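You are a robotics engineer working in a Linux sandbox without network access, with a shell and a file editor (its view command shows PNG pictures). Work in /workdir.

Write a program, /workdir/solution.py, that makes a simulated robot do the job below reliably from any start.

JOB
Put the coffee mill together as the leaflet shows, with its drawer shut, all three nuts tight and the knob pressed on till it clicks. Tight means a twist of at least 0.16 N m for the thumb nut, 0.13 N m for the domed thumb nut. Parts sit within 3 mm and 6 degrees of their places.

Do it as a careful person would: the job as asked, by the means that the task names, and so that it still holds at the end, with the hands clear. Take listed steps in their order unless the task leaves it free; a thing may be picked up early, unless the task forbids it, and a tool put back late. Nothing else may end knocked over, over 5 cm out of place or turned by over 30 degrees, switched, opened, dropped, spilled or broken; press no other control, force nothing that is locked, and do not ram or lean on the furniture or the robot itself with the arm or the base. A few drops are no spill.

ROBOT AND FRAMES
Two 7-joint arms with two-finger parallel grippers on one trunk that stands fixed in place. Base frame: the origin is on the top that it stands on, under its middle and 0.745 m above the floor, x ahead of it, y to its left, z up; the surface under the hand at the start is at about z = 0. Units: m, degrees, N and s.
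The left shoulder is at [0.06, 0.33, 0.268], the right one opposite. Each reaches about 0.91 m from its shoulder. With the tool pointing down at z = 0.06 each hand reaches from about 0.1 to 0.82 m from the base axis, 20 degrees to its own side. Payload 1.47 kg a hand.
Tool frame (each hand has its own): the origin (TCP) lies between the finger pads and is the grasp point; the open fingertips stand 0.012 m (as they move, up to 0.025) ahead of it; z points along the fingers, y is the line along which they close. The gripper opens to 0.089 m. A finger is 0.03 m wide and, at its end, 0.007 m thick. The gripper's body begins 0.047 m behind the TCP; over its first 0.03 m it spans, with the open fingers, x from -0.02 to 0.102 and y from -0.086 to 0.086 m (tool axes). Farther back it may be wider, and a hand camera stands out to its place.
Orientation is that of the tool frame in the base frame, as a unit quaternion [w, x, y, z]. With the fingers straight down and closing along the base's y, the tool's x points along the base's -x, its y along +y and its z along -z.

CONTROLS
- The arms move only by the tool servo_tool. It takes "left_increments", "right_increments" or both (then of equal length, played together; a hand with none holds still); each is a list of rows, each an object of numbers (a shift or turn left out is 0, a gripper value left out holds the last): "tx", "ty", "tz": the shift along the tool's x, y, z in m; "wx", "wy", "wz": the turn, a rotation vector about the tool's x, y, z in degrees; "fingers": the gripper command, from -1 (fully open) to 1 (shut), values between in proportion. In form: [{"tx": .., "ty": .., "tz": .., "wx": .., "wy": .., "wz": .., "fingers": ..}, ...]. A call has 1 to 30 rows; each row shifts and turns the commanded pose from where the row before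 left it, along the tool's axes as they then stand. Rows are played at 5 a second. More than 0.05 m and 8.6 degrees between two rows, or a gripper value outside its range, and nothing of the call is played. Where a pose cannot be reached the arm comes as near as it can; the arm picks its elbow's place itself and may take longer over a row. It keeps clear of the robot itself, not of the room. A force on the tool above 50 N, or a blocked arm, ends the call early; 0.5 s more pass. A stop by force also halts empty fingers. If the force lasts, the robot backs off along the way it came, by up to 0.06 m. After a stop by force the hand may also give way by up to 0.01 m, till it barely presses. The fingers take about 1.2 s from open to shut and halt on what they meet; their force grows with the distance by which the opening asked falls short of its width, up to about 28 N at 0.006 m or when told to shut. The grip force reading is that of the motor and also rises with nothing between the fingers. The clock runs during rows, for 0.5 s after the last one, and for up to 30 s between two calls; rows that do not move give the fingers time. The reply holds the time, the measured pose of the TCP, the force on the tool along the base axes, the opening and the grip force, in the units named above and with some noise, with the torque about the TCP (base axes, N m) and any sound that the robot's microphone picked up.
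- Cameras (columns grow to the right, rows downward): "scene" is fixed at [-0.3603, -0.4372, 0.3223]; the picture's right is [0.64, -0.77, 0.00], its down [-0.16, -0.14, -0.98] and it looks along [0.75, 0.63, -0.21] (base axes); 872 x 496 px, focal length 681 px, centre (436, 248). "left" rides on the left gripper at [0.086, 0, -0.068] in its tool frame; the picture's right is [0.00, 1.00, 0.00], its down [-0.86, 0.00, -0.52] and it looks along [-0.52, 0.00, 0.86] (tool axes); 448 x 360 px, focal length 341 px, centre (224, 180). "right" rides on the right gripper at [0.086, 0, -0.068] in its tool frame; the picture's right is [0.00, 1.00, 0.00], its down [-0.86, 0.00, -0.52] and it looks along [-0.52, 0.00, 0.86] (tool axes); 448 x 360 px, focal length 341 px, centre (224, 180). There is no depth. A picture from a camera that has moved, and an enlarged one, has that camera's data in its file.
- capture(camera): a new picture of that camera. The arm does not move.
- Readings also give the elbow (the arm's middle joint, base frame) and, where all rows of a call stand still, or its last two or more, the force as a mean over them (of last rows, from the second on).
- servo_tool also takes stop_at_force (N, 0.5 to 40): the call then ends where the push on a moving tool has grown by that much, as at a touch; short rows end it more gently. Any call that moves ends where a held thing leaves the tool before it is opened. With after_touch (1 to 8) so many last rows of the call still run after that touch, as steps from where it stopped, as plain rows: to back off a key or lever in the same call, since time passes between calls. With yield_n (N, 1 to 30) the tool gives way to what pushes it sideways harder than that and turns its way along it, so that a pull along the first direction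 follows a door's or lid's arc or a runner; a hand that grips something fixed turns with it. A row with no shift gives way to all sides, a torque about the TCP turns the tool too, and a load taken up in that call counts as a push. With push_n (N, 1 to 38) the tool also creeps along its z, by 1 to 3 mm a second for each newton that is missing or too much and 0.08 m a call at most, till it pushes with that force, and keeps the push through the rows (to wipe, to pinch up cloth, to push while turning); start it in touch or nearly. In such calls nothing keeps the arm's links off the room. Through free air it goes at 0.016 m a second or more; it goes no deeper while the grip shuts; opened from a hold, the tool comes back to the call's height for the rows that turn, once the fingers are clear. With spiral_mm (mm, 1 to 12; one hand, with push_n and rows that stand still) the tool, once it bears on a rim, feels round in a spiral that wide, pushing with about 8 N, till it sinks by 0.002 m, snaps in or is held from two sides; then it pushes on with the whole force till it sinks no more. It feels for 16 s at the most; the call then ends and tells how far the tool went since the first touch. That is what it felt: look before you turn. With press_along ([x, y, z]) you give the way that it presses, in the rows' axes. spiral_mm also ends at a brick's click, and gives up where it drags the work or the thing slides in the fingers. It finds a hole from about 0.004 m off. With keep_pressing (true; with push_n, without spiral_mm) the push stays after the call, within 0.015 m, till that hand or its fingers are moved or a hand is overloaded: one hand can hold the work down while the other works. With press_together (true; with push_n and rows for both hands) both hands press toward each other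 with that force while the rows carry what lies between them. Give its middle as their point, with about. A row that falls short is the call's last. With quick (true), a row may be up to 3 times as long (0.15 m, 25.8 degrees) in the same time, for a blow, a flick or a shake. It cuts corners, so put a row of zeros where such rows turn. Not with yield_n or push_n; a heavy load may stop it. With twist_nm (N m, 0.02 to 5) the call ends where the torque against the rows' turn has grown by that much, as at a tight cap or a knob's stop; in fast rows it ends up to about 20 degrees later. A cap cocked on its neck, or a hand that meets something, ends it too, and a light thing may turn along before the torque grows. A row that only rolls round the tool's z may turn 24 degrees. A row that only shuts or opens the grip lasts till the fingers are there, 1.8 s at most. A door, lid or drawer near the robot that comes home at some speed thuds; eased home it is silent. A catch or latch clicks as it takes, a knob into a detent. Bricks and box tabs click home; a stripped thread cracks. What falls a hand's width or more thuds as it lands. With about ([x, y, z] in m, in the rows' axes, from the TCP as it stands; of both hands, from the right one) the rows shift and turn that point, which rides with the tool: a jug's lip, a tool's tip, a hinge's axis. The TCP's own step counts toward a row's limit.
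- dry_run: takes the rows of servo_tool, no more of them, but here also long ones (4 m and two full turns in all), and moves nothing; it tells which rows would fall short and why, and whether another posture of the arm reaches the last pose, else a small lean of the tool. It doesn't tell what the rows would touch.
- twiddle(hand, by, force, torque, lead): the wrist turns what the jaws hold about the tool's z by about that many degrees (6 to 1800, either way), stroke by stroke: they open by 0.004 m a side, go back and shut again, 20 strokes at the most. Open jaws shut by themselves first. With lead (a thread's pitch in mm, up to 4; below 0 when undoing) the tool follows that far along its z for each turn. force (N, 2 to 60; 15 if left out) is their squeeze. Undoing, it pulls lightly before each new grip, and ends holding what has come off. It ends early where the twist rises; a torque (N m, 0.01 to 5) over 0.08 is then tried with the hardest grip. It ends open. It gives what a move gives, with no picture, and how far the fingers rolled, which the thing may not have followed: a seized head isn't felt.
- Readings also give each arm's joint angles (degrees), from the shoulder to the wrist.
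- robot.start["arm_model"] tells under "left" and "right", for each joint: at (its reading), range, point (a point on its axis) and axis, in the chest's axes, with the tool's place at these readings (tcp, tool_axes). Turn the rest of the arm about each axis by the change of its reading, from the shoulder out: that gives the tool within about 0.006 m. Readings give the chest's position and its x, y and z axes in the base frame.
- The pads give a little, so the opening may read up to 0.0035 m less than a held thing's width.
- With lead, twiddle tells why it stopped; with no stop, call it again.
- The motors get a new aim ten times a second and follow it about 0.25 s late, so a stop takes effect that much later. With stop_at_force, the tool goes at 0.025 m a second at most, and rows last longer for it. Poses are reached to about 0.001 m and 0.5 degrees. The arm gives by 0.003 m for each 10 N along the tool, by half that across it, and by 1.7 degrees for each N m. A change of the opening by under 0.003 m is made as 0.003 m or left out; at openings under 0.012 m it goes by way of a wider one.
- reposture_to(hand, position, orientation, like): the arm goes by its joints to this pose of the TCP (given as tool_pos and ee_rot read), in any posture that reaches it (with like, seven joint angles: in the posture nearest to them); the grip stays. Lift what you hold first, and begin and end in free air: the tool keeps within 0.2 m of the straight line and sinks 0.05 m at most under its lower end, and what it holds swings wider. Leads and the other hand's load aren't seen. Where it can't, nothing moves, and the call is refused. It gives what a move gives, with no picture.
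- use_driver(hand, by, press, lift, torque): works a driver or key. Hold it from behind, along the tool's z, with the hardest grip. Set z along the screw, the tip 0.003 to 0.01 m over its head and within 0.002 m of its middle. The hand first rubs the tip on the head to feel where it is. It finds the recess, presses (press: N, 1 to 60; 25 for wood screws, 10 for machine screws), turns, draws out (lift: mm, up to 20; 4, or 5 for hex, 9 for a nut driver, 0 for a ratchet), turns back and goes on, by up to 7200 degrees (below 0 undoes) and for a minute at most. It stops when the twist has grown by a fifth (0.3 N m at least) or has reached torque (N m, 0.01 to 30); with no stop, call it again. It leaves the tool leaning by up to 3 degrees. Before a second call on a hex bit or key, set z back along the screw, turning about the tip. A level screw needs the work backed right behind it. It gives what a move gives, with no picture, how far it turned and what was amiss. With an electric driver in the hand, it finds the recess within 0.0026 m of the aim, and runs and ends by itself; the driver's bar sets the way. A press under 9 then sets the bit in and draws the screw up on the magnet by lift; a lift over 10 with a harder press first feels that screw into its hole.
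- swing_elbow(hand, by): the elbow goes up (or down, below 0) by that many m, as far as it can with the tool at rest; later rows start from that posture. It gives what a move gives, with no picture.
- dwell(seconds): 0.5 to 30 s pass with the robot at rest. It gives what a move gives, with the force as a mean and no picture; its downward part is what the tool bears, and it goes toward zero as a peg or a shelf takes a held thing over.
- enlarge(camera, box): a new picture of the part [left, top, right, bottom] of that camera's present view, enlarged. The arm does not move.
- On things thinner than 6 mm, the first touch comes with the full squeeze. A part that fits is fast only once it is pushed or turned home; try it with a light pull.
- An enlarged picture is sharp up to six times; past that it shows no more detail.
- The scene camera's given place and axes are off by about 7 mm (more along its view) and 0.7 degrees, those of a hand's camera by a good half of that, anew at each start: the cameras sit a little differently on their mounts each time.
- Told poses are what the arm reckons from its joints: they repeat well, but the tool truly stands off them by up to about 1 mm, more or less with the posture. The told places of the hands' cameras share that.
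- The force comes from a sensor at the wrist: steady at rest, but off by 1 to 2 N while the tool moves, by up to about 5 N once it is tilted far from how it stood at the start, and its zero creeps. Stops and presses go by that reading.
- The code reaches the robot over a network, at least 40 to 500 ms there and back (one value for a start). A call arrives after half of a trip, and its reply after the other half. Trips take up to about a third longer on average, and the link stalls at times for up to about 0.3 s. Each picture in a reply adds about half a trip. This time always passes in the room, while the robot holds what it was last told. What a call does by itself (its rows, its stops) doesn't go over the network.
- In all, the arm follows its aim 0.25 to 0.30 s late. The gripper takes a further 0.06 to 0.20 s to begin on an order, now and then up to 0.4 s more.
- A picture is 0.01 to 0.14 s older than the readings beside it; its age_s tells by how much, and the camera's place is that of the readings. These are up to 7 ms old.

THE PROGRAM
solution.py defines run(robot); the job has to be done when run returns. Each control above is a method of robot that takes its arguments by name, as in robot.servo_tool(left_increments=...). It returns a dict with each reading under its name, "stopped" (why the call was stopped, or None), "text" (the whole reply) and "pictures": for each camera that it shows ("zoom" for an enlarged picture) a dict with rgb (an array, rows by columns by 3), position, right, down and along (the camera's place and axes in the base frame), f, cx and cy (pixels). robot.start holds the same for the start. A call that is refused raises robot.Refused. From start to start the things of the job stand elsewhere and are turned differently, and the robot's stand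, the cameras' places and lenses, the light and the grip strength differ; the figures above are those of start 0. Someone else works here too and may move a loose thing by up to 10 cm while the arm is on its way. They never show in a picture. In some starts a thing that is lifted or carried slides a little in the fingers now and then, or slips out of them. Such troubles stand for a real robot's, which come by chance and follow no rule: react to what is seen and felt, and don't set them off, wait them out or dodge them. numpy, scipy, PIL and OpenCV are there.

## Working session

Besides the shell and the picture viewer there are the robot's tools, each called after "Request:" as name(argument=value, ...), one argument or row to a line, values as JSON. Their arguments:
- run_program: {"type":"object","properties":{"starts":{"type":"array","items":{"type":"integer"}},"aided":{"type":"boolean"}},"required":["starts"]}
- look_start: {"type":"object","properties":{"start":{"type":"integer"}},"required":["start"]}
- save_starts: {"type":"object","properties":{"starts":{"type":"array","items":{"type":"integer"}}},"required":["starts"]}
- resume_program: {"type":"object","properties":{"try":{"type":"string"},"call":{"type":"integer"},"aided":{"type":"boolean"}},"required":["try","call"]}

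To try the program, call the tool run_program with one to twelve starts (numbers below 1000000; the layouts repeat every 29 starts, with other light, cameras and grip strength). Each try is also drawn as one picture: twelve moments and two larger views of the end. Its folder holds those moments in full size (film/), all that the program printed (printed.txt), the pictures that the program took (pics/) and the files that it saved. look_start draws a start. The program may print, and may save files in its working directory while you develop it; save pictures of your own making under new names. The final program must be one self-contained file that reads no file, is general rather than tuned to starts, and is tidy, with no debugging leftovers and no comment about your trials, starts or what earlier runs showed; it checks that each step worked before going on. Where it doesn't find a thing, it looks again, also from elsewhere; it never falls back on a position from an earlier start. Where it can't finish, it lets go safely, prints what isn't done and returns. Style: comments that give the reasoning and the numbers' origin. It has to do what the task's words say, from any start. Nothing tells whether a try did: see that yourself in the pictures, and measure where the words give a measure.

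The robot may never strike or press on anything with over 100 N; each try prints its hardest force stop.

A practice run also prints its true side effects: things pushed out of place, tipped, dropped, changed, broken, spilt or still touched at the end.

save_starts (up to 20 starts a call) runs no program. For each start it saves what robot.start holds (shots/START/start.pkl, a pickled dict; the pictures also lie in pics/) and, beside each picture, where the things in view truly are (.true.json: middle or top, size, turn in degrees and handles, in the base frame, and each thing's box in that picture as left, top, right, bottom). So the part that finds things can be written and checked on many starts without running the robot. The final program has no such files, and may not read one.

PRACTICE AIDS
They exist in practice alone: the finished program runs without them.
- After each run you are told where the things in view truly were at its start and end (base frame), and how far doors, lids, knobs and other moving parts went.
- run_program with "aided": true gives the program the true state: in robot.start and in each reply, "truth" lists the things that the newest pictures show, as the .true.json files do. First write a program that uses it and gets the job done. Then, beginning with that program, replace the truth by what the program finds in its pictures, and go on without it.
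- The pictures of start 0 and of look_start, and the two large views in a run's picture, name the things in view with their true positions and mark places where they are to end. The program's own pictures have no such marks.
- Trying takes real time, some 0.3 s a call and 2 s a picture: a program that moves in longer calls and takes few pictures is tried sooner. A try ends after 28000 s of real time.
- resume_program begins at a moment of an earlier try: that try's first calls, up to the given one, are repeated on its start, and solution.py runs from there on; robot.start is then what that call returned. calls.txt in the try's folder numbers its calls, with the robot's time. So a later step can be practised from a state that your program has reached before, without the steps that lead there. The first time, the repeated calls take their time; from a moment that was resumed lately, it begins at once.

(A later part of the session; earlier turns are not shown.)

```bash
cd /workdir && cat src/d_hand.py
```

```text
# ---------------------------------------------------------------------------------------------
# One arm: moving, feeling, gripping and looking.
# ---------------------------------------------------------------------------------------------
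DOWN = turn(Y, 180)  # fingers straight down, camera toward the robot
CRUISING = 200.0     # an empty hand at this height clears the mill and all else that may have been moved


class Setback(Exception):
    """A step didn't go as meant.  It is tried again from a fresh look."""


class Obstructed(Setback):
    """Something is where nothing was known to be."""

    def __init__(self, point):
        super().__init__("a hand met something on its way down")
        self.point = point


class Lost(Setback):
    """A search of the whole table was in vain."""


def raised(tool, height):
    return shift(z=max(0.0, height - tool[2, 3])) @ tool


def twist_of(tool):
    """How far the tool is turned round the vertical, apart from its lean."""
    return heading((turn(swing(tool[:3, 2], -Z)) @ tool @ DOWN)[:2, 0])


def camera_pose(target, distance, bearing, pitch):
    """The tool pose from which its camera looks at `target` along that bearing and down by `pitch`."""
    camera = turn(Z, bearing) @ turn(Y, pitch) @ turn(Y, 90) @ turn(Z, 90) @ shift(z=-distance)
    return shift(target) @ camera @ inv(CAMERA)


def rows_along(poses):
    rows = []
    for a, b in zip(poses, poses[1:]):
        step = inv(a) @ b
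        rows.append(dict(zip(("tx", "ty", "tz", "wx", "wy", "wz"), map(float, (*step[:3, 3] / 1000, *rotvec(step))))))
    return rows


def apart(a, b):
    """How far two poses are from each other, in mm and in degrees."""
    return float(norm(a[:3, 3] - b[:3, 3])), float(norm(rotvec(a @ inv(b))))


def between(a, b, step):
    """Poses from a to b, at most `step` mm and 8 degrees apart."""
    far, by = b[:3, 3] - a[:3, 3], rotvec(b @ inv(a))
    count = int(max(norm(far) / step, norm(by) / 8)) + 2
    return [shift(t * far) @ spun(a, a[:3, 3], t * by) for t in np.linspace(0, 1, count)]


class Joints:
    """The arm's model."""

    def __init__(self, model, chest):
        self.at, self.axes, self.limits = (np.array(model[key], float) for key in ("at", "axis", "range"))
        self.points = 1000 * np.add(model["point"], chest)
        self.tool = shift(1000 * np.add(model["tcp"], chest))
        self.tool[:3, :3] = Rotation.from_matrix(np.transpose(model["tool_axes"])).as_matrix()

    def chain(self, angles):
        """The tool's pose, and each joint's point and axis."""
        moved, points, axes = np.eye(4), [], []
        for point, axis, by in zip(self.points, self.axes, angles - self.at):
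            points.append(apply(moved, point))
            axes.append(moved[:3, :3] @ axis)
            moved = moved @ spun(np.eye(4), point, axis * by)
        return moved @ self.tool, np.array(points), np.array(axes)

    def forward(self, angles):
        return self.chain(angles)[0]

    def bones(self, angles):
        """Points along the middle of the arm, which is about 100 mm thick."""
        tool, points, _ = self.chain(angles)
        corners = [*points[1:5], points[6], apply(tool, -120 * Z)]
        return np.vstack([np.linspace(a, b, int(norm(b - a) / 30) + 2) for a, b in zip(corners, corners[1:])])

    def solve(self, goal, angles):
        """Joint angles for that pose near the given ones, or None.  The upper arm's twist is changed last."""
        ease = np.array([1, 1, 0.2, 1, 1, 1, 1.0])
        for _ in range(40):
            tool, points, axes = self.chain(angles)
            error = np.r_[(goal - tool)[:3, 3] / 5, rotvec(goal @ inv(tool))]
            if norm(error) < 0.2:
                return angles
            # How the tool shifts (in units of 5 mm) and turns per degree of each joint.
            rates = np.vstack([np.radians(np.cross(axes, tool[:3, 3] - points)).T / 5, axes.T])
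            step = ease * np.linalg.lstsq(np.vstack([rates * ease, 0.05 * np.eye(7)]), np.r_[error, np.zeros(7)])[0]
            angles = np.clip(angles + step / max(1, norm(step) / 25), *(self.limits + [4, -4]).T)
        return None


class Hand:
    WRIST = (0, 0, -247)  # where the forearm comes to the tool's axis

    def __init__(self, robot, name, readings):
        self.robot, self.name, self.readings = robot, name, readings
        self.side = 1 if name == "left" else -1
        self.joints = Joints(robot.start["arm_model"][name], robot.start["chest position"])
        self.shoulder = self.joints.points[0]
        self.parking = shift(320, 450 * self.side, 330) @ turn(Z, 70 * self.side) @ DOWN
        self.mount, self.wood = np.eye(4), None
        self.error = np.zeros(3), np.zeros(3)  # the shift and the turn that the tool's readings lack
        self.part, self.hold = None, None  # what it holds, and that part's pose in the tool frame
        self.gripped = 0.0                 # the opening at which it took that part
        self.last_seen = (0.0, None)       # the belief and the pose that its camera last gave for it
        self.doubt = False                 # whether only the other hand's camera can tell how it is held
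        self.heard = ""                    # the sounds during its moves

    def call(self, control, **arguments):
        reply = getattr(self.robot, control)(**arguments)
        self.readings.update(reply)
        self.heard += reply["text"].partition("heard:")[2].split("\n")[0]
        if self.part:
            self.part.pose = self.pose @ self.hold
            if self.opening < 0.5 * self.gripped:
                self.lose_grip()
        return reply

    def lose_grip(self):
        part, self.part = self.part, None
        part.lose()
        raise Setback(f"the {part.name} slipped out of the fingers")

    def read(self, what):
        return np.array(self.readings[f"{self.name}_{what}"], float)

    @property
    def reckoned(self):
        pose = shift(self.read("tool_pos") * 1000)
        pose[:3, :3] = Rotation.from_quat(np.roll(self.read("ee_rot"), -1)).as_matrix()
        return pose

    @property
    def pose(self):
        pose = self.reckoned
        return shift(self.error[0]) @ spun(pose, pose[:3, 3], self.error[1])

    @property
    def opening(self):
        return float(np.clip(self.read("gripper_width") * 1000, 0, FULL_OPEN))

    def points(self):
        """Points on the hand and on what it holds, in the tool frame."""
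        load = [apply(self.hold, self.part.shape.skin[:700])] if self.part else []
        return np.vstack([hull(round(self.opening)), *load])

    def solids(self):
        return [(PALM, self.pose), *fingers(self.pose, self.opening)]

    def bearing_to(self, tool):
        return heading(apply(tool, self.WRIST) - self.shoulder)

    def roll(self, tool):
        """About where the last joint stands for this pose.  It ends where the camera faces the shoulder."""
        return wrap(twist_of(tool) - self.bearing_to(tool) - 180)

    def stretch(self, tool):
        return norm(apply(tool, self.WRIST) - self.shoulder)

    def clear_of_robot(self, bones):
        """The robot won't bring an arm's middle line nearer than this to its mast, or to the other arm's base."""
        mast, base = (norm(bones[:, :2] - axis, axis=1).min() for axis in (0, self.shoulder[:2] * [1, -1]))
        return mast > 115 and base > 210

    def strain(self, tool):
        """How awkward a pose is.  The elbow is fully bent at a stretch of 166 mm and straight near 710."""
        stretch, tilt = self.stretch(tool), angle(tool[:3, 2], -Z)
        roll, out = abs(self.roll(tool)), norm(apply(tool, self.WRIST)[:2] - self.shoulder[:2])
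        if not 205 < stretch < 690 or tilt > 82 or roll > 168 or out < 150:
            return np.inf
        if not self.clear_of_robot(apply(tool, [self.WRIST, -120 * Z])):
            return np.inf
        over = np.array([(265 - stretch) / 35, (stretch - 600) / 40, (roll - 110) / 30, tilt / 40])
        return float((np.maximum(over, 0) ** 2).sum())

    def plain_posture(self, tool):
        """Joint angles for the pose with the elbow on top, from where all joints have room both ways."""
        for forearm in (0, 70, -70):
            guess = [-self.side * self.bearing_to(tool), 0, 0, 110, forearm, 80, self.side * self.roll(tool)]
            angles = self.joints.solve(tool, np.array(guess, float))
            if angles is not None and abs(angles[2]) < 50:
                return angles if self.clear_of_robot(self.joints.bones(angles)) else None
        return None

    def keeps_off(self, angles, solids):
        """Whether there are such joint angles, and the arm above the hand then clears the table and the solids."""
        solids = [solid for solid in solids if solid[0] not in (FOOT, ARM_BASE)]
        return angles is not None and gap(self.joints.bones(angles)[:-4], solids, 65) > 62

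    def fits(self, tool, solids):
        return self.keeps_off(self.plain_posture(tool), solids)

    def keeps_from(self, tool, bones):
        """Whether the arm, with its tool at that pose, leaves room for another whose middle line is given."""
        angles = self.plain_posture(tool) if self.strain(tool) < np.inf else None
        return angles is not None and KDTree(bones).query(self.joints.bones(angles))[0].min() > 155

    def reposture(self, angles):
        goal = self.joints.forward(angles)
        try:
            reply = self.call("reposture_to", hand=self.name, position=(goal[:3, 3] / 1000).tolist(), like=angles.tolist(),
                              orientation=np.roll(Rotation.from_matrix(goal[:3, :3]).as_quat(), 1).tolist())
        except self.robot.Refused:
            # A wide swing strays farther from the straight line than is allowed, while its halves don't.
            now = self.read("joint angles")
            return norm(angles - now) > 80 and self.reposture((now + angles) / 2) and self.reposture(angles)
        if reply["stopped"]:
            self.wait(1.0)
            raise Setback(f"the {self.name} arm didn't get there ({reply['stopped']})")
        return True

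    def reaches(self, *goals):
        rows = rows_along([self.pose, *goals])
        return "fall short" not in self.robot.dry_run(**{f"{self.name}_increments": rows})["text"]

    def servo(self, rows, **options):
        for first in range(0, len(rows), 30):
            reply = self.call("servo_tool", **{f"{self.name}_increments": rows[first:first + 30]}, **options)
            if reply["stopped"]:
                break
        return reply

    def wait(self, seconds):
        return self.servo([{}] * round(5 * seconds))

    def move(self, goal, step=40.0, within=12.0):
        """Goes straight to the goal, with two still rows at the end for the arm to catch up."""
        reply = self.servo(rows_along(between(self.pose, goal, step)) + [{}, {}])
        if reply["stopped"] or apart(self.pose, goal)[0] > within:
            self.wait(1.0)  # if the stop was for a slip, the fingers shut meanwhile
            raise Setback(f"the {self.name} arm didn't get there ({reply['stopped']})")

    def align(self, goal, within=0.3):
        """A move ends up to 1 mm off, but the readings tell by how much, so that is made up for.

        If something is in the way, each try would only press harder.
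        """
        at_rest = self.read("wrist_force")
        for _ in range(4):
            far, turned = apart(self.pose, goal)
            if far < within and turned < 0.4 or norm(self.read("wrist_force") - at_rest) > 3:
                break
            if self.servo(rows_along(between(self.pose, goal, 5.0)) + [{}, {}], stop_at_force=7.0)["stopped"]:
                break

    def feel(self, goal, force=5.0, step=4.0):
        """Goes toward the goal till something is in the way.  Tells whether it was."""
        return bool(self.servo(rows_along(between(self.pose, goal, step)), stop_at_force=force)["stopped"])

    def open_to(self, opening):
        self.servo([{"fingers": float(np.clip(1 - 2 * opening / FULL_OPEN, -1, 1))}])

    def look(self, target=None, radius=None):
        """A picture from where the hand is: the whole view, or enlarged to `radius` round `target`."""
        if target is None:
            told = self.robot.capture(camera=self.name)["pictures"][self.name]
        else:
            wide = self.robot.start["pictures"][self.name]
            size = np.array(wide["rgb"].shape[1::-1])
            p = apply(inv(self.pose @ CAMERA @ self.mount), target)
            # Enlarging gains nothing beyond six times.
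            half = np.clip(wide["f"] * radius / p[2] / size[1], 1 / 12, 1 / 2) * size
            centre = np.clip(p[:2] / p[2] * wide["f"] + (wide["cx"], wide["cy"]), half, size - half)
            corners = [int(round(c)) for c in (*(centre - half), *(centre + half))]
            told = self.robot.enlarge(camera=self.name, box=corners)["pictures"]["zoom"]
        # The tool's readings and the camera's place differ by up to 2 mm with the posture.  Things are
        # located from the camera's place, so the tool's pose is taken from it too.
        tool = told_pose(told) @ inv(CAMERA)
        self.error = (tool - self.reckoned)[:3, 3], rotvec(tool @ inv(self.reckoned))
        load = [(self.part.shape, tool @ self.hold)] if self.part else []
        return Picture(told, tool, self.mount, fingers(tool, self.opening) + load, self.wood)
```

```bash
cd /workdir && cat src/e_find.py
```

```text
# ---------------------------------------------------------------------------------------------
# Finding things: colour suggests spots, a scan of the edges suggests poses there, and the pose
# that the pictures bear out best after fitting is taken.
# ---------------------------------------------------------------------------------------------
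TABLE = ((60, 660), (-540, 660))  # the x and y that are searched: what the two hands reach
GRID = 4.0
CELLS = np.stack(np.meshgrid(*(np.arange(a, b, GRID) for a, b in TABLE), 0, indexing="ij"), -1)[:, :, 0]


def best_views(pictures, point, blockers, count=4):
    """The pictures that show the point unhidden and most centrally."""
    around = point + 12.0 * np.array([X, -X, Y, -Y, Z])
    ranked = [(-p.shows(around, blockers).sum() + norm((p.project(point) - p.size / 2) / p.size), p) for p in pictures]
    return [p for rank, p in sorted(ranked, key=lambda r: r[0])[:count] if rank < -1]


def stuff_maps(pictures, height, blockers):
    """What the pictures say each cell of the table is made of, if it lies at that height."""
    points = (CELLS + height * Z).reshape(-1, 3)
    total, count = np.zeros((len(points), len(STUFFS)), np.float32), np.full(len(points), 0.5, np.float32)
    for picture in pictures:
        seen = picture.shows(points, blockers)
        total[seen] += picture.stuff_at(points[seen])
        count[seen] += 1
    return (total / count[:, None]).reshape(*CELLS.shape[:2], -1)


def anchor(shape):
    """The middle of a shape's coloured faces, which is what the maps show of it."""
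    return shape.skin[shape.stuff != "wood"].mean(0)


def spots(shape, levels, count):
    """Where the maps hold the shape's colours, in its size, with other colours round about."""
    half = int(shape.radius / GRID) + 8
    coloured, merit = shape.stuff != "wood", 0
    for spin in np.arange(0, shape.period or 1, 15):
        flat = apply(turn(Z, spin), shape.skin - anchor(shape))[:, :2]
        i, j = np.clip(np.rint(flat / GRID).astype(int) + half, 0, 2 * half).T
        stencils = {}
        for stuff in set(shape.stuff[coloured]):
            inside = np.zeros((2 * half + 1,) * 2, np.float32)
            inside[i[shape.stuff == stuff], j[shape.stuff == stuff]] = 1
            around = cv2.dilate(inside, np.ones((9, 9))) - cv2.dilate(inside, np.ones((3, 3)))
            stencils[STUFFS.index(stuff)] = np.sqrt(inside.sum()) * (inside / inside.sum() - around / around.sum())
        for maps in levels:
            merit = np.maximum(merit, sum(cv2.filter2D(maps[..., k], -1, s) for k, s in stencils.items()))
    # Parts lie on wood, so a spot amid cloth or beyond the table's edge counts for less.
    nearby = cv2.blur(levels[0], (2 * half + 5,) * 2)
    merit = merit * (nearby[..., 0] + 0.02) / (nearby.sum(-1) + 0.02)
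    peaks = np.argwhere((merit == ndimage.maximum_filter(merit, 9)) & (merit > 0.1 * merit.max()))
    peaks = peaks[np.argsort(-merit[tuple(peaks.T)])[:count]]
    return peaks * GRID + [TABLE[0][0], TABLE[1][0]]


def attitudes(shape, least, most):
    """The ways a shape may be turned, with its axis between so many degrees off the vertical."""
    step = np.clip(560 / shape.radius, 6, 24)  # about 10 mm at its far end
    spins = np.arange(0, shape.period, step) if shape.period else [0]
    tilt_step = 20 if shape.period else step
    for tilt in np.linspace(least, most, int(np.ceil((most - least) / tilt_step)) + 1):
        count = max(1, round(360 * np.sin(np.radians(tilt)) / tilt_step))
        for bearing, spin in itertools.product(np.arange(count) * 360 / count, spins):
            yield turn(Z, bearing) @ turn(Y, tilt) @ turn(Z, spin - bearing)


def lowest(shape, pose):
    return float((shape.points @ pose[2, :3]).min() + pose[2, 3])


def tilt_of(pose):
    return angle(pose[:3, 2], Z)


def guesses(shape, spot, pictures, tilts, blockers, reach=15.0, heights=(0, 19), count=4):
    """The likeliest poses of a shape that rests near the spot, on the table or on a board."""
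    within = np.clip(shape.radius / 16, 1.8, 5)
    shifts = lattice(1.4 * within, (-reach, reach), (-reach, reach), heights)
    found = []
    for pose in attitudes(shape, *tilts):
        x, y, _ = apply(pose, anchor(shape))
        pose = shift(spot[0] - x, spot[1] - y, -lowest(shape, pose)) @ pose
        merit = scan(shape, pose, shifts, pictures, within, blockers)
        found.append((merit.max(), shift(shifts[merit.argmax()]) @ pose))
    found.sort(key=lambda f: -f[0])
    return [pose for _, pose in found[:count]]


def belief(shape, pose, pictures, blockers):
    """How well edges and colours bear a pose out: true ones get over 0.5, false ones well under."""
    if lowest(shape, pose) < -4:
        return 0.0
    colour = min(1.0, colour_match(shape, pose, pictures, blockers) / 0.4)
    return agreement(shape, pose, pictures, blockers) * colour


def settle(shape, poses, pictures, blockers, slack=None):
    """Fits the shape from each of the poses, and gives the best belief with its pose."""
    reaches = (5, 3.5, 2.5, 2, 1.5, 1.2, 0.8, 0.6)[0 if shape.radius > 40 else 2:]
    fitted = [fit(shape, pose, pictures, reaches, slack, blockers) for pose in poses]
    return max(((belief(shape, pose, pictures, blockers), pose) for pose in fitted), key=lambda f: f[0])


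FLAT = (10, 10, 1, 0.2, 0.2, 10)  # slack for what stands flat on the table


def find_flat(shape, pictures, blockers, spins, count):
    """For big things that colour doesn't give away: poses from a scan of the whole table, the best first."""
    shifts = lattice(11, *((a - 360, b - 360) for a, b in TABLE), (0, 0))
    poses = [shift(360, 360) @ turn(Z, spin) for spin in spins]
    merit = np.array([scan(shape, pose, shifts, pictures, 7, most=50) for pose in poses])
    found = []
    for _ in range(count):
        turned, moved = np.unravel_index(merit.argmax(), merit.shape)
        alike = np.abs(wrap(np.subtract(spins, spins[turned]), 180)) < 40
        merit[np.ix_(alike, norm(shifts - shifts[moved], axis=1) < 100)] = -1
        pose = fit(shape, shift(shifts[moved]) @ poses[turned], pictures, (9, 6, 4), FLAT, blockers)
        # Long edges fit anywhere along their length, so it is slid both ways till the others fit too.
        for axis in (0, 1, 0):
            slides = np.outer(np.arange(-180, 181, 3), pose[:3, axis])
            pose = shift(slides[scan(shape, pose, slides, pictures, 3, blockers, 200).argmax()]) @ pose
        pose = fit(shape, pose, pictures, (5, 3, 2, 1.5), FLAT, blockers)
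        found.append((agreement(shape, pose, pictures, blockers, 1.0), pose))
    return sorted(found, key=lambda f: -f[0])


def overlap(shape, pose, solids):
    """How deep the shape would reach into other things."""
    points = apply(pose, shape.skin)
    return -min((other.distance(apply(inv(at), points)).min() for other, at in solids), default=0.0)


def ribs_up(ring, pictures):
    """Whether the ribs inside the burr ring, which belong in its lower half, are in the upper one."""
    t = np.radians(np.arange(0, 360, 1.5))
    ripples = []
    for z in (8, 20):
        points, steps = apply(ring, np.c_[18.6 * np.cos(t), 18.6 * np.sin(t), np.full(len(t), z)]), [0.0]
        for picture in pictures:
            seen = picture.shows(points, [(RING, ring)])
            grey = sample(log_colour(picture.rgb)[..., 0], picture.project(points)[None])[0]
            steps += list(np.abs(grey - (np.roll(grey, 4) + np.roll(grey, -4)) / 2)[seen])
        ripples.append(np.median(steps))
    return ripples[1] > 1.5 * ripples[0]


def levelled(shape, pose, pictures, blockers):
    """The pose with the part's axis plumb or level, as it is on a flat top, if the pictures allow for that."""
    axis, tilt = pose[:3, 2], tilt_of(pose)
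    if not shape.period and shape.radius < 30 and abs(tilt - 90) < 25:
        # Seen from the side, the outline of a short round part hardly shows which end is nearer.
        to = unit(axis * [1, 1, 0])
    elif min(tilt, 180 - tilt) < max(1.2, 80 / shape.radius):
        to = Z * np.sign(axis[2])
    else:
        return pose
    level = spun(pose, apply(pose, shape.middle), swing(axis, to))
    level = fit(shape, level, pictures, (1.2, 0.8, 0.6, 0.5), (5, 5, 5, 0.01, 0.01, 10), blockers)
    loss = agreement(shape, pose, pictures, blockers) - agreement(shape, level, pictures, blockers)
    return level if loss < 0.06 else pose


def recognise(shape, spot, pictures, tilts, blockers, heights=(0, 19)):
    """The belief in the shape's best pose near that spot, and that pose."""
    if not pictures:
        return 0.0, None
    reach = 15 if shape.radius < 50 else 22
    sure, pose = settle(shape, guesses(shape, spot, pictures, tilts, blockers, reach, heights), pictures, blockers)
    pose = levelled(shape, pose, pictures, blockers) if sure > 0.4 else pose
    if shape in (RING, BRIDGE, WHEEL):
        # Their outlines are the same either way up, and only for the ring does it matter.
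        over = shift(shape.middle) @ turn(X, 180) @ shift(-shape.middle)
        pose = pose @ over if tilt_of(pose) > 90 else pose
        pose = pose @ over if shape is RING and ribs_up(pose, pictures) else pose
    return (sure if overlap(shape, pose, blockers) < 4 else 0.0), pose


def footprint(shape, pose, margin):
    """The cells of the table that a thing covers."""
    cells = np.rint((apply(pose, shape.skin)[:, :2] - CELLS[0, 0, :2]) / GRID).astype(int)
    cells = cells[((cells >= 0) & (cells < CELLS.shape[:2])).all(1)]
    free = np.ones(CELLS.shape[:2], np.uint8)
    free[tuple(cells.T)] = 0
    return cv2.distanceTransform(free, cv2.DIST_L2, 3) <= margin / GRID


class Thing:
    def __init__(self, name, shape, pose=None, sites=()):
        self.name, self.shape, self.pose, self.sites = name, shape, pose, sites
        self.due = None      # its place in the mill's frame, once it is on the mill
        self.done = False    # whether its step is finished and checked
        self.missed_at = None
        self.failures = []   # the tool poses (with their hands) at which taking or fitting it failed

    @property
    def middle(self):
        return apply(self.pose, self.shape.middle)

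    def lose(self):
        self.missed_at, self.pose, self.due = self.middle, None, None


class Scene:
    """What is known to stand where."""

    SURE = 0.55  # in close pictures, true poses get 0.6 to 0.9, and a wrong shape hardly 0.5

    def __init__(self, parts, shoulders):
        self.case, self.leaflet = Thing("case", CASE), Thing("leaflet", LEAFLET)
        self.parts, self.boards = parts, []
        self.fixtures = [Thing("robot", FOOT, np.eye(4))] + [Thing("robot", ARM_BASE, shift(*s[:2])) for s in shoulders]
        self.bare = np.zeros(CELLS.shape[:2], bool)

    def blockers(self, *but):
        things = (self.case, self.leaflet, *self.fixtures, *self.parts)
        return [(t.shape, t.pose) for t in things if t.pose is not None and t not in but]

    def solids(self, *but):
        wall = [] if self.leaflet.pose is None else [(WALL, shift(self.leaflet.pose[0, 3] + LEAFLET_DEPTH))]
        return self.blockers(*but) + [(t.shape, t.pose) for t in self.boards] + wall

    @property
    def mill(self):
        return [self.case] + [part for part in self.parts if part.due is not None]

    def is_bare(self, point):
        cell = np.rint((point - CELLS[0, 0])[:2] / GRID).astype(int)
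        return bool((0 <= cell).all() and (cell < self.bare.shape).all() and self.bare[tuple(cell)])

    def rested(self, shape, pose):
        """Pictures give heights to about 1 mm, so a part is taken to touch the board or table that it is that near."""
        points = apply(pose, shape.points)
        above = min([points[:, 2].min()] + [board.shape.exact(apply(inv(board.pose), points)).min() for board in self.boards])
        return shift(z=-above) @ pose if abs(above) < 2.5 else pose

    def move_mill(self, pose):
        for part in self.mill[1:]:
            part.pose = pose @ inv(self.case.pose) @ part.pose
        self.case.pose = pose

    def find_case(self, pictures):
        best = (0.35, None)
        for spot in spots(CASE, [stuff_maps(pictures, CASE_TOP, ())], 4):
            views = best_views(pictures, np.r_[spot, CASE_TOP], (), 5)
            if views and best[0] < self.SURE:
                poses = guesses(CASE, spot, views, (0, 0), (), 28, (CASE.low[2],) * 2, 8)
                best = max(best, settle(CASE, poses, views, (), FLAT), key=lambda f: f[0])
        if best[1] is not None:
            self.move_mill(best[1])
        return best[1] is not None

    def find_surroundings(self, pictures):
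        sure, pose = find_flat(LEAFLET, pictures, self.blockers(self.leaflet), range(-24, 25, 3), 4)[0]
        if sure < 0.3:
            raise Setback("the leaflet wasn't found")
        self.leaflet.pose = pose
        blockers, self.boards, tops = self.blockers(), [], [HOLDER, BATTENS]
        for sure, pose in find_flat(BOARD, pictures, blockers, range(-90, 90, 6), 10):
            if tops and sure > 0.35 and all(norm(pose[:2, 3] - board.pose[:2, 3]) > 235 for board in self.boards):
                # What stands on a board tells which of the two it is, and which way round.
                kinds = [(top, pose @ turn(Z, spin)) for top in tops for spin in (0, 180)]
                top, pose = max(kinds, key=lambda kind: agreement(*kind, pictures, blockers, 1.5))
                tops.remove(top)
                self.boards += [Thing("board", BOARD, pose), Thing("stand", top, pose)]
        # Cloth, the room beyond the table and whatever wasn't seen don't look like wood.  Thin streaks are glare.
        other = cv2.blur(stuff_maps(pictures, 5, blockers)[..., STUFFS.index("wood")], (3, 3)) < 0.4
        self.bare = ~ndimage.binary_opening(other, np.ones((6, 6))) & (CELLS[..., 0] < self.leaflet.pose[0, 3] + 60)

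    def find_parts(self, pictures, look_closer):
        """Looks for the parts whose places aren't known.

        What stands upright and plain to see is taken first, which leaves few spots for the rest.
        """
        levels = [stuff_maps(pictures, height, self.blockers()) for height in (8, 20, 32)]

        def account_for(shape, pose):
            for maps in levels:
                maps[footprint(shape, pose, 8)] = 0

        for blocker in self.blockers():
            account_for(*blocker)
        for tilts, count in (((0, 0), 3), ((0, 40), 5), ((50, 180), 3)):
            for part in sorted((p for p in self.parts if p.pose is None), key=lambda p: -p.shape.radius):
                shape = part.shape
                # A round part has few ways to lie, so all of them are tried early.
                ways = (0, 180) if not shape.period and (shape.radius < 30 or tilts[1]) else tilts
                for spot in spots(shape, levels, count):
                    blockers, point = self.blockers(), np.r_[spot, 15]
                    if not tilts[1]:
                        sure, pose = recognise(shape, spot, best_views(pictures, point, blockers), ways, blockers)
                        if sure < 0.5:
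                            continue
                        point = apply(pose, shape.middle)
                    sure, pose = recognise(shape, spot, look_closer(point, shape.radius + 14), ways, blockers)
                    trace("candidate", part.name, spot, ways, round(sure, 2))
                    if sure > self.SURE - 0.07 * (shape.radius > 50):  # a large outline fits less by chance
                        part.pose = self.rested(shape, pose)
                        account_for(shape, pose)
                        self.bare |= footprint(shape, pose, 10)
                        break

    def free_spots(self, part, keep_off):
        """Level places on bare wood with room for the part and a hand, the nearest first."""
        def covered(solids, margin):
            return np.any([footprint(*solid, margin) for solid in solids] or [~self.bare & self.bare], axis=0)

        on_board = covered([(t.shape, t.pose) for t in self.boards], 6)
        level = ndimage.binary_erosion(on_board, iterations=3) | ~on_board
        big = [solid for solid in self.blockers(part) if solid[0].radius > 90] + keep_off
        small = [solid for solid in self.solids(part) if solid[0] is not BOARD]
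        room = GRID * ndimage.distance_transform_edt(np.pad(self.bare & level & ~covered(small, 8) & ~covered(big, 50), 1))
        lack = np.maximum(part.shape.radius + 40 - room[1:-1, 1:-1], 0)
        cost = np.where(lack < 35, lack / 10, np.inf) + norm(CELLS - part.middle, axis=-1) / 200
        cost += norm(CELLS - self.case.pose[:3, 3], axis=-1) / 200
        found = []
        while len(found) < 6 and cost.min() < np.inf:
            cell = np.unravel_index(cost.argmin(), cost.shape)
            found.append(CELLS[cell] + on_board[cell] * BOARD_TOP * Z)
            cost[norm(CELLS - CELLS[cell], axis=-1) < 90] = np.inf
        return found
```

```bash
cd /workdir && cat src/f_grip.py
```

```text
# ---------------------------------------------------------------------------------------------
# Choosing a grip that suits both where a part lies and where it is to go.
# ---------------------------------------------------------------------------------------------
class Site:
    """Where pads can bear on a part: along a line `band` long, on two sides `width` apart.

    The pose lies midway, with y across the pads and z along the line, down through the part.
    """

    def __init__(self, at, width, band, cost=0.0, on_ends=False):
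        """Pads on the ends of a round part cover its hole, so they only serve to move it about the table."""
        self.pose, self.width, self.band, self.cost, self.on_ends = at @ DOWN, width, band, cost, on_ends
        self.leans = (-30, 0, 30) if on_ends else range(-165, 181, 15)

    def grips(self, lean):
        """Tool poses in the part's frame, with their costs.  Deep and central grips hold best."""
        line = np.linspace(-0.5, 0.5, 21) * self.band
        across, along = line * np.sin(np.radians(lean)), line * np.cos(np.radians(lean))
        for x, depth in itertools.product((0, -6, 6, -10, 10), (2, 3.5, 5, 6.5, 8.5, 11, 15, 20)):
            covered = self.band * np.mean((np.abs(x - across) < 14) & (depth - along > PAD_END))
            if covered > min(4.0, 0.55 * self.band):
                cost = 2 * max(0.0, 1 - covered / min(self.band, 16)) + 0.5 * (x / 10) ** 2 + (3 / depth) ** 2
                yield self.cost + cost, self.pose @ turn(Y, lean) @ shift(-x, 0, depth - tip_ahead(self.width))


class Seat:
    """Where a part is to go: poses on a base that are all as good, and the way in as shifts from them."""

    def __init__(self, base, places, way, rim=0.0, rest=0.0, beyond=4.0, lean=np.eye(4), beside=()):
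        """`rest` is how far above its place the part comes to rest, if it must then be screwed or pressed.

        The hand feels for that up to `beyond` lower.  A part that misses its hole stops `rim` higher.
        On the way, the part is turned by `lean`.  `beside` are other things that the places depend on.
        """
        self.base, self.places, self.way = base, places, [shift(step) for step in np.array(way, float)]
        self.rim, self.rest, self.beyond, self.lean, self.beside = rim, rest, beyond, lean, beside

    def pose(self, index, step=None):
        """The part's pose at that step of the way, or at its end."""
        end = shift(z=self.rest) @ self.places[index]
        return self.base.pose @ (end if step is None else step @ end @ self.lean)

    def sweep(self, index, points, step):
        """Where points (in the part's frame) pass on the way in."""
        way = [self.pose(index, at) for at in (*self.way, None)]
        return np.vstack([apply(p, points) for a, b in zip(way, way[1:]) for p in between(a, b, step)])


def any_way_round(pose):
    return [pose @ turn(Z, spin) for spin in range(0, 360, 15)]


Plan = collections.namedtuple("Plan", "cost hand start grip width spread index")
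COSTLIEST = 16.0  # a plan that is easy in every way costs under 1, and each awkward thing adds some 2 to 4
STAND_OFF = 45.0  # the hand comes in along its fingers from that far back


def feeling_round(shape, widely):
    """The shifts and turns with which a part that bears on a rim is tried.

    With play and chamfers, each try covers about 1 mm round it.  A long part is also turned by as much at its ends.
    """
    for radius, bearings in ((1.2, (0, 180, 90, 270)), (2.2, (45, 225, 135, 315, 0, 180, 90, 270)))[:1 + widely]:
        for bearing in bearings:
            yield radius * turn(Z, bearing)[:3, 0], 0.0
        for sign in (1, -1) if shape.period else ():
            yield np.zeros(3), sign * np.degrees(radius / shape.radius)


def tightness(least):
    """The cost of passing that near to something.  Things are located to about 0.5 mm."""
    return np.inf if least < 1.0 else (max(0.0, 4.5 - least) / 2.5) ** 2


def room_to_grip(tool, width, own, solids):
    """The cost, and how much wider than the part the fingers should be as they come or go."""
    cost = tightness(gap(apply(tool, hull(round(width + 2))), solids, 5))
    if cost == np.inf:
        return np.inf, 0
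    choices = []
    for spread, penalty in ((14, 0.0), (8, 0.4)):
        points = hull(round(min(width + spread, FULL_OPEN)))
        sweep = np.vstack([apply(tool @ shift(z=-back), points) for back in (0, 6, 14, 26, STAND_OFF)])
        choices.append((max(cost, tightness(gap(sweep, solids + own, 5))) + penalty, spread))
        if choices[-1][0] <= cost + 0.4:
            break
    return min(choices)


class Choice:
    """The poses of a part in which one grip could be taken, or let go, the cheapest first.

    Room is costly to work out.  So it is left out at first, then bounded, and then worked out for one pose at a time.
    """

    def __init__(self, strains, bounds, judge):
        self.strains, self.bounds, self.judge = strains, bounds, judge
        self.ranking = [(min(strains.values(), default=np.inf), None, None)]  # cost, index and spread

    def refine(self):
        _, index, _ = self.ranking.pop(0)
        if index is None:
            indices = list(self.strains)
            costs = [self.strains[i] + tightness(least) for i, least in zip(indices, self.bounds(indices))]
            self.ranking = sorted(zip(costs, indices, itertools.repeat(None))) + [(np.inf, np.inf, None)]
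        elif index in self.strains:
            room, spread = self.judge(index)
            bisect.insort(self.ranking, (self.strains.get(index, np.inf) + room, index, spread))


class Planner:
    """Finds the best way to take a part and bring it to a seat without letting go."""

    def __init__(self, scene, hands, part, pose):
        self.scene, self.part, self.solids = scene, part, scene.solids(part)
        # With its y level, a round part that lies offers a grip in which both fingers are equally high.
        self.starts = [pose] if part.shape.period else any_way_round(pose @ turn(Z, heading(pose[2, :2])))
        self.offers = []  # each with a hand, a grip that stands for several like ones, and those with their choices
        for hand in hands:
            if hand.part is part and pose is part.pose:
                held = Choice({0: 0.0}, lambda _: [np.inf], lambda _: (0.0, 0))
                self.offers = [(hand, inv(hand.hold), False, [(0.0, inv(hand.hold), hand.gripped, held)])]
                return
            for site in part.sites:
                for lean in site.leans:
                    rough = site.pose @ turn(Y, lean) @ shift(z=-15)
                    if strains := self.strains(hand, rough, dict(enumerate(self.starts))):
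                        grips = [(cost, grip, site.width, self.choice(hand, grip, site.width, self.starts, strains))
                                 for cost, grip in site.grips(lean)]
                        self.offers.append((hand, rough, site.on_ends, grips))

    def strains(self, hand, grip, poses):
        """How awkward the grip is at each of the poses that it can reach.  What has failed before is shunned."""
        def cost(tool):
            near = [apart(tool, pose) for failed, pose in self.part.failures if failed is hand]
            return hand.strain(tool) + 2.0 * sum(far < 40 and turned < 25 for far, turned in near)

        return {i: strain for i, pose in poses.items() if (strain := cost(pose @ grip)) < np.inf}

    def choice(self, hand, grip, width, poses, strains, seat=None):
        shape, points = self.part.shape, hull(round(width + 2))

        def bounds(indices):
            if not indices or not seat and shape.distance(apply(grip, points)).min() < 0.2:
                return []
            return gap_bounds([poses[i] @ grip for i in indices], sketch(round(width + 2)), self.solids)

        def judge(index):
            tool = poses[index] @ grip
            # A part that is held already can be let go, however near it has slid to the fingers.
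            own = [] if hand.part is self.part and len(self.offers) == 1 else [(shape, poses[index])]
            room, spread = room_to_grip(tool, width, own, self.solids)
            if seat and room < np.inf:
                room = max(room, tightness(gap(seat.sweep(index, apply(grip, points), 12), self.solids, 5)))
            back = tool @ shift(z=-STAND_OFF)
            way = [seat.pose(index, seat.way[i]) @ grip for i in (0, -2)] if seat else [raised(back, CRUISING)]
            if room < np.inf and not all(hand.fits(pose, self.solids) for pose in (tool, back, *way)):
                del strains[index]  # the like grips share this table, and would fail as well
            return room, spread

        return Choice(strains, bounds, judge)

    def plan(self, seat, most=COSTLIEST, indices=None):
        """The best plan, if one costs under `most`, for any of the seat's places or for those listed."""
        scene, part, queue = self.scene, self.part, []
        loose, places = scene.blockers(part, *scene.mill), [seat.pose(i) for i in range(len(seat.places))]
        free = {i: places[i] for i in (range(len(places)) if indices is None else indices)
                if seat.base not in scene.mill or gap(seat.sweep(i, part.shape.skin[:700], 8) + 4 * Z, loose) > 2}
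        for hand, rough, on_ends, grips in self.offers:
            grips = [grip for grip in grips if grip[0] + grip[3].ranking[0][0] < most]
            strains = self.strains(hand, rough, free) if grips and not (on_ends and seat.base in scene.mill) else {}
            for cost, grip, width, picking in grips * bool(strains):
                placing = self.choice(hand, grip, width, places, strains, seat)
                queue.append((0.0, len(queue), cost, hand, grip, width, picking, placing))
        while queue and queue[0][0] < most:
            _, *offer = heapq.heappop(queue)
            _, cost, hand, grip, width, picking, placing = offer
            (taking, start, spread), (leaving, index, judged) = picking.ranking[0], placing.ranking[0]
            total = cost + taking + leaving
            if total < most and (not queue or total <= queue[0][0]):
                if spread is not None and judged is not None:
                    return Plan(total, hand, self.starts[start], grip, width, spread, index)
                (picking if spread is None else placing).refine()
            heapq.heappush(queue, (total, *offer))
        return None


def kit():
    """The parts in the leaflet's order, each with the places where it can be gripped."""
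    def across(at, width, band, cost=0.0):
        return [Site(at @ turn(Z, spin), width, band, cost) for spin in (0, 180)]

    def round_by(radius, low, high, cost=0.0):
        return [Site(shift(z=(low + high) / 2), 2 * radius, high - low, cost)]

    def by_ends(length):
        return [Site(shift(z=length / 2) @ turn(Y, -90) @ turn(Z, spin), length, 4, 0.5, on_ends=True) for spin in (90, -90)]

    return [
        Thing("drawer", DRAWER, sites=[site for x in (20, 30, 45) for site in across(shift(x, 0, 24), 56, 18)]),
        Thing("spindle", SPINDLE, sites=round_by(4.9, 66, 88) + round_by(4.9, 46, 68, 0.3)),
        Thing("burr ring", RING, sites=round_by(23, 17, 27)),
        # The hopper is wider than the fingers open.  Flat pads on its curved wall stay 5.6 mm apart.
        Thing("hopper", HOPPER, sites=across(shift(0, 43, 38), 5.6, 8) + round_by(27, 0, 13, 1.0)),
        Thing("bridge bar", BRIDGE, sites=across(shift(z=3.9) @ turn(Z, 90), 22, 7.8)),
        *(Thing("thumb nut", NUT, sites=round_by(11.6, 4, 14) + by_ends(14)) for _ in range(2)),
        *(Thing("half lid", LID, sites=[Site(at, 13.8, 9) for at in any_way_round(shift(26.7, 0, 20.5))]) for _ in range(2)),
        Thing("notched wheel", WHEEL, sites=round_by(16.6, 0, 11.8) + by_ends(11.8)),
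        Thing("crank", CRANK, sites=across(shift(29, 0, 7.4), 11.6, 7) + across(shift(55, 0, 7.4), 11.6, 7, 1.0)
              + across(shift(z=5.5), 22, 11, 1.5)),
        Thing("domed nut", DOME, sites=round_by(10.6, 0, 12) + by_ends(20.8)),
        Thing("knob", KNOB, sites=round_by(13.4, 15, 28) + by_ends(36))]
```

```bash
cd /workdir && sed -n 1,290p src/g_work.py
```

```text
# ---------------------------------------------------------------------------------------------
# The two hands in the scene: getting about, looking, picking up and putting down.
# ---------------------------------------------------------------------------------------------
class Bench:
    def __init__(self, robot):
        readings = dict(robot.start)
        self.hands = [Hand(robot, name, readings) for name in ("right", "left")]
        self.scene = Scene(kit(), [hand.shoulder for hand in self.hands])

    def other(self, hand):
        return self.hands[hand is self.hands[0]]

    def hand_for(self, point):
        """The hand on whose side of the case the point lies."""
        return self.hands[int(point[1] > self.scene.case.pose[1, 3])]

    def round_about(self, hand, *but):
        return self.scene.solids(hand.part, *but) + self.other(hand).solids()

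    # ---- getting about ----

    def routes(self, hand, goal):
        """Ways to the goal, the lower ones first: straight up, by the joints through some postures, and straight down.

        Long straight moves would wind the spare joint up little by little, till the arm sticks.
        """
        start = hand.pose
        lowest_top = min(start[2, 3], goal[2, 3])
        if norm(start[:2, 3] - goal[:2, 3]) > 130:
            # On a long way a load is kept low, in case it falls, but above the cloths.
            lowest_top = max(lowest_top, 120) if hand.part else CRUISING
        for unwind, top in itertools.product((False, True), lowest_top + np.array([0, 30, 65, 110, 160, 220, 290])):
            up, over = raised(start, top), raised(goal, top)
            first, last = hand.joints.solve(up, hand.read("joint angles")), hand.plain_posture(over)
            if first is not None and last is not None:
                # With the upper arm upright, the first and third joints can undo each other.
                upright = [[first[0] + k * first[2], 0, (1 - k) * first[2], 100, 0, 80, first[6]] for k in (0, 1)]
                yield up, np.array([first, *upright * unwind, last]), over

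    def travel(self, hand, goal):
        """Takes the hand, with what it holds, to the goal by the first way that is free."""
        points, solids, ends = hand.points(), self.round_about(hand), (hand.pose, goal)
        room = [gap(apply(end, points), solids) for end in ends]

        def free(pose):
            # Close to the ends the way can't be wider than it is there.
            away = [norm(pose[:2, 3] - end[:2, 3]) + 2 * apart(pose, end)[1] for end in ends]
            need = min(20, *(min(r - 1, r / 2, 5) + 0.3 * a for r, a in zip(room, away))) - 0.5
            return gap(apply(pose, points), solids, need + 1) > need

        far, turned = apart(*ends)
        if far < 130 and turned < 20 and all(map(free, between(*ends, 15))) and hand.reaches(goal):
            return hand.move(goal, 25.0)
        refusals = 0
        for up, postures, over in self.routes(hand, goal):
            across = np.vstack([np.linspace(a, b, int(norm(b - a) / 4) + 2) for a, b in zip(postures, postures[1:])])
            way = between(hand.pose, up, 18) + list(map(hand.joints.forward, across)) + between(over, goal, 18)
            if refusals < 4 and all(map(free, way)) and all(hand.keeps_off(angles, solids) for angles in across[1:-1]):
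                if apart(hand.pose, up)[0] > 3:
                    hand.move(up, 25.0 if hand.part else 40.0)
                if not all(map(hand.reposture, postures[1:])):
                    refusals += 1
                    trace("refused", postures)
                elif apart(hand.pose, goal)[0] < 3:
                    return None
                elif hand.reaches(goal):
                    return self.descend(hand, goal)
                else:
                    break
        raise Setback(f"the {hand.name} hand has no free way")

    def descend(self, hand, goal):
        """The last of the way down is felt, since something may have been moved there."""
        low = np.clip(130 - apply(goal, hand.points())[:, 2].min(), 0, (hand.pose - goal)[2, 3])
        low *= low > 10
        if (hand.pose - goal)[2, 3] > low + 3:
            hand.move(shift(z=low) @ goal, 25.0 if hand.part else 40.0)
        if low and hand.feel(goal, 8.0, 5.0):
            hand.move(raised(hand.pose, CRUISING), 25.0)
            raise Obstructed(goal[:3, 3])

    def park(self, hand):
        if apart(hand.pose, hand.parking)[0] > 20:
            self.travel(hand, hand.parking)

    # ---- looking ----

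    def view(self, hand, target, distance, bearing, pitch, unlike=(), blockers=(), watching=False):
        """Brings the camera about so far from the target, from another side than the pictures `unlike`.

        The other hand goes out of the way first, unless what it holds is to be watched.
        """
        other, options = self.other(hand), []
        if watching:
            around, bearings, pitches = apply(other.part.pose, other.part.shape.skin[:30]), 36, (0, -14, 14, 26)
        else:
            around, bearings, pitches = target + 12.0 * np.array([X, -X, Y, -Y, Z]), 18, (0, -14, 14)
            self.park(other)
        for farther, round_by, steeper in itertools.product((0, 50, -40), range(-180, 180, 360 // bearings), pitches):
            tool = camera_pose(target, distance + farther, bearing + round_by, pitch + steeper)
            eye = (tool @ CAMERA)[:3, 3]
            cost = 0.6 * hand.strain(tool) + (steeper / 20) ** 2 + (farther / 70) ** 2
            cost += (round_by / (200 if watching else 70)) ** 2
            cost += sum((max(0, 38 - angle(eye - target, p.eye - target)) / 9) ** 2 for p in unlike)
            options.append((cost, tool, eye))
        options = [option for option in sorted(options, key=lambda o: o[0])[:5 * bearings] if option[0] < np.inf]

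        def hidden(eye):
            behind = [shape.hides(apply(inv(at), around), apply(inv(at), eye)) for shape, at in blockers]
            return 20 * np.any(behind, axis=0).mean() ** 1.5

        tries, other_arm = 0, other.joints.bones(other.read("joint angles"))
        for _, tool, _ in sorted(options, key=lambda o: o[0] + hidden(o[2])):
            if tries < 8 and gap(apply(tool, hand.points()), self.round_about(hand), 30) > 25:
                try:
                    if hand.keeps_from(tool, other_arm):
                        return self.travel(hand, tool)
                except Setback:
                    tries += 1
        raise Setback(f"the {hand.name} hand finds no place to look from")

    def look_twice(self, hand, shots, blockers, watching=False):
        """For each shot (target, radius), enlarged pictures from two sides.

        A part in the other hand is seen from low down, where that hand hides least of it.
        """
        (point, radius), views = shots[0], []
        for _ in range(2):
            self.view(hand, point, max(250, 2.6 * radius), twist_of(hand.pose), 35 if watching else 59,
                      [pictures[0] for pictures in views], blockers, watching)
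            views.append([hand.look(*shot) for shot in shots])
        return [list(series) for series in zip(*views)]

    def look_closer(self, point, radius, blockers=None):
        blockers = self.scene.blockers() if blockers is None else blockers
        return self.look_twice(self.hand_for(point), [(point, radius)], blockers)[0]

    def look_sideways(self, hand, shots):
        """Pictures (target, radius) from where the hand is and from either side, without turning it.

        Seen like this, what is left of the camera's error is the same for a part and for its seat.
        """
        home, pictures = hand.pose, [[hand.look(*shot)] for shot in shots]
        points, solids, angles = hand.points(), self.round_about(hand), hand.read("joint angles")
        for aside in (1, -1):
            for offset in ((0, 50, -10), (0, 45, -45), (-30, 30, -40), (30, 20, -50)):
                goal = home @ shift(*np.multiply(offset, (1, aside, 1)))
                way = np.vstack([apply(pose, points) for pose in between(hand.pose, goal, 15)[1:]])
                if hand.keeps_off(hand.joints.solve(goal, angles), solids) and gap(way, solids) > 6:
                    hand.move(goal, within=np.inf)  # a picture is as good from wherever the arm gets to
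                    for series, shot in zip(pictures, shots):
                        series.append(hand.look(*shot))
                    break
        self.travel(hand, home)
        return pictures

    def survey(self, distance=340, pitch=75, rows=(230, 450)):
        """Whole pictures of all the table within reach, each hand taking its side."""
        pictures = {}
        for hand, columns in zip(self.hands, ((-370, -230, -90, 50), (520, 380, 240, 100))):
            pictures[hand] = []
            for i, y in enumerate(columns):
                for x in rows[::1 if i % 2 else -1]:
                    target = np.array([x, y, 0.0])
                    bearing = heading(target - hand.shoulder) + 45 * hand.side
                    self.view(hand, target, distance, hand.side * max(0, hand.side * bearing), pitch)
                    pictures[hand].append(hand.look())
        return pictures

    def get_bearings(self):
        """Surveys the table and finds out how the hands' cameras sit."""
        pictures, tips = self.survey(), {}
        for hand in self.hands[::-1]:
            hand.wood = wood_colour(pictures[hand])
            self.view(hand, np.array([230.0, 90.0, 0.0]), 380, 30 * hand.side, 59)
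            shots = [hand.look(apply(hand.pose, (0, y, 0)), 27) for y in (-48, 48)]
            hand.open_to(30)
            hand.wait(0.2)
            shots.append(hand.look(apply(hand.pose, (0, 0, 10)), 30))
            hand.open_to(FULL_OPEN)
            tips[hand] = [(pose, picture) for picture in shots for _, pose in picture.blockers]
            for picture in shots:
                picture.blockers = []
            hand.mount = rough_mount(tips[hand])
            for picture in pictures[hand]:
                picture.wood = hand.wood
                picture.set_mount(hand.mount)
        everything = sum(pictures.values(), [])
        if not self.scene.find_case(everything):
            raise Setback("the case wasn't found")
        for hand in self.hands:
            top, of_case = apply(self.scene.case.pose, (0, 0, CASE_TOP)), []
            for distance, bearing, pitch in ((230, 0, 59), (370, 0, 70), (330, 70, 50), (270, 140, 70)):
                self.view(hand, top, distance, hand.side * bearing, pitch)
                of_case.append(hand.look(top, 120))
            self.scene.case.pose, hand.mount = calibrate(hand.mount, self.scene.case.pose, of_case, tips[hand])
            trace("mount", hand.name, hand.mount[:3, 3], rotvec(hand.mount), self.scene.case.pose[:3, 3], agreement(CASE, self.scene.case.pose, of_case))
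            for picture in pictures[hand]:
                picture.set_mount(hand.mount)
        self.scene.find_surroundings(everything)
        self.scene.find_parts(everything, self.look_closer)

    def look_on_mill(self, part, point):
        """Looks for a part that has come to lie on the mill: at that point, and where its colours show."""
        shape, tilts = part.shape, (0, 40 if part.shape.period else 180)
        pictures = self.look_closer(apply(self.scene.case.pose, 110 * Z), 105, [])
        self.measure_case(pictures)
        blockers = self.scene.blockers()
        levels = [stuff_maps(pictures, height, blockers) for height in (CASE_TOP + 8, 115, 138)]
        for maps in levels:
            maps[~footprint(CASE, self.scene.case.pose, 10)] = 0
        for spot in (None, *spots(shape, levels, 3)):
            if spot is not None:
                point = apply(guesses(shape, spot, pictures, tilts, blockers, heights=(60, 160))[0], shape.middle)
            heights = point[2] - shape.radius - 12, point[2] + 12
            close = self.look_closer(point, shape.radius + 18)
            sure, pose = recognise(shape, point[:2], close, tilts, blockers, heights)
            trace("on mill", part.name, point, round(sure, 2), show=(close, [(shape, pose)]))
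            if sure > 0.5:
                part.pose = pose
                return True
        return False

    def look_round(self, point):
        """Whole pictures of the table round that point, from three sides."""
        hand, pictures = self.hand_for(point), []
        for _ in range(3):
            self.view(hand, point * [1, 1, 0], 400, twist_of(hand.pose), 72, pictures)
            pictures.append(hand.look())
        return pictures

    def take_stock(self, point):
        """Checks the places of the case and the loose parts near that point, and finds those that have been moved."""
        scene, pictures = self.scene, self.look_round(point)
        if norm(scene.case.pose[:2, 3] - point[:2]) < 260:
            top = apply(scene.case.pose, CASE_TOP * Z)
            if not self.measure_case(self.look_closer(top, 110, [])):
                self.look_for(scene.case, top)
        for part in scene.parts:
            if part.pose is None or part.due is not None or any(hand.part is part for hand in self.hands):
                continue
            blockers = scene.blockers(part)
            views = best_views(pictures, part.middle, blockers)
            if views and settle(part.shape, [part.pose], views, blockers, (2, 2, 2, 3, 3, 3))[0] < 0.35:
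                part.lose()
        scene.find_parts(pictures, self.look_closer)

    def look_for(self, thing, point):
        """Finds a part, or the case, that isn't where it was: first round that point, then all over the table."""
        scene = self.scene
        over_mill = thing is not scene.case and norm(point[:2] - scene.case.pose[:2, 3]) < 130 and point[2] > 60
        for survey in (None, (340, 75, (230, 450)), (400, 62, (190, 490))):
            pictures = sum(self.survey(*survey).values(), []) if survey else self.look_round(point)
            if thing is scene.case and scene.find_case(pictures):
                return
            if over_mill and not survey and self.look_on_mill(thing, point):
                return
            scene.find_parts(pictures, self.look_closer)
            if thing is not scene.case and thing.pose is not None:
                return
        raise Lost(f"the {thing.name} is nowhere to be seen")

    def measure(self, part, pictures, slack=None, start=None):
        """Fits a part anew, from its known pose or from `start`, and gives the belief with the pose."""
        shape, blockers, start = part.shape, self.scene.blockers(part), part.pose if start is None else start
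        pose = fit(shape, start, pictures, (4, 3, 2, 1.5, 1.2, 0.8, 0.6), slack, blockers)
        pose = levelled(shape, pose, pictures, blockers)
        sure = agreement(shape, pose, pictures, blockers)
        if not shape.period:
            # Any turn of a round part on its axis is an accident of the fit.
            pose[:3, :3] = (turn(swing(part.pose[:3, 2], pose[:3, 2])) @ part.pose)[:3, :3]
        return sure, pose

    def measure_case(self, pictures, *but):
        """Fits the case anew, and with it all that is on it.  Tells whether it is still about where it was."""
        scene = self.scene
        blockers = scene.blockers(scene.case, *but)
        pose = fit(CASE, scene.case.pose, pictures, (6, 4, 3, 2, 1.2, 0.8, 0.6), (5, 5, 2, 0.1, 0.1, 3), blockers)
        sure = agreement(CASE, pose, pictures, blockers)
        trace("case", round(sure, 2), (pose - scene.case.pose)[:3, 3], rotvec(pose @ inv(scene.case.pose))[2], show=(pictures, [(CASE, pose)]))
        if sure > 0.45:
            scene.move_mill(pose)
        return sure > 0.45

    def find_case_again(self):
        self.look_for(self.scene.case, apply(self.scene.case.pose, CASE_TOP * Z))
        raise Setback("the case has moved")

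    def look_at_mill(self, hand, focus, radius):
        """Measures the case from where the empty hand is, and gives enlarged pictures of the focus."""
```

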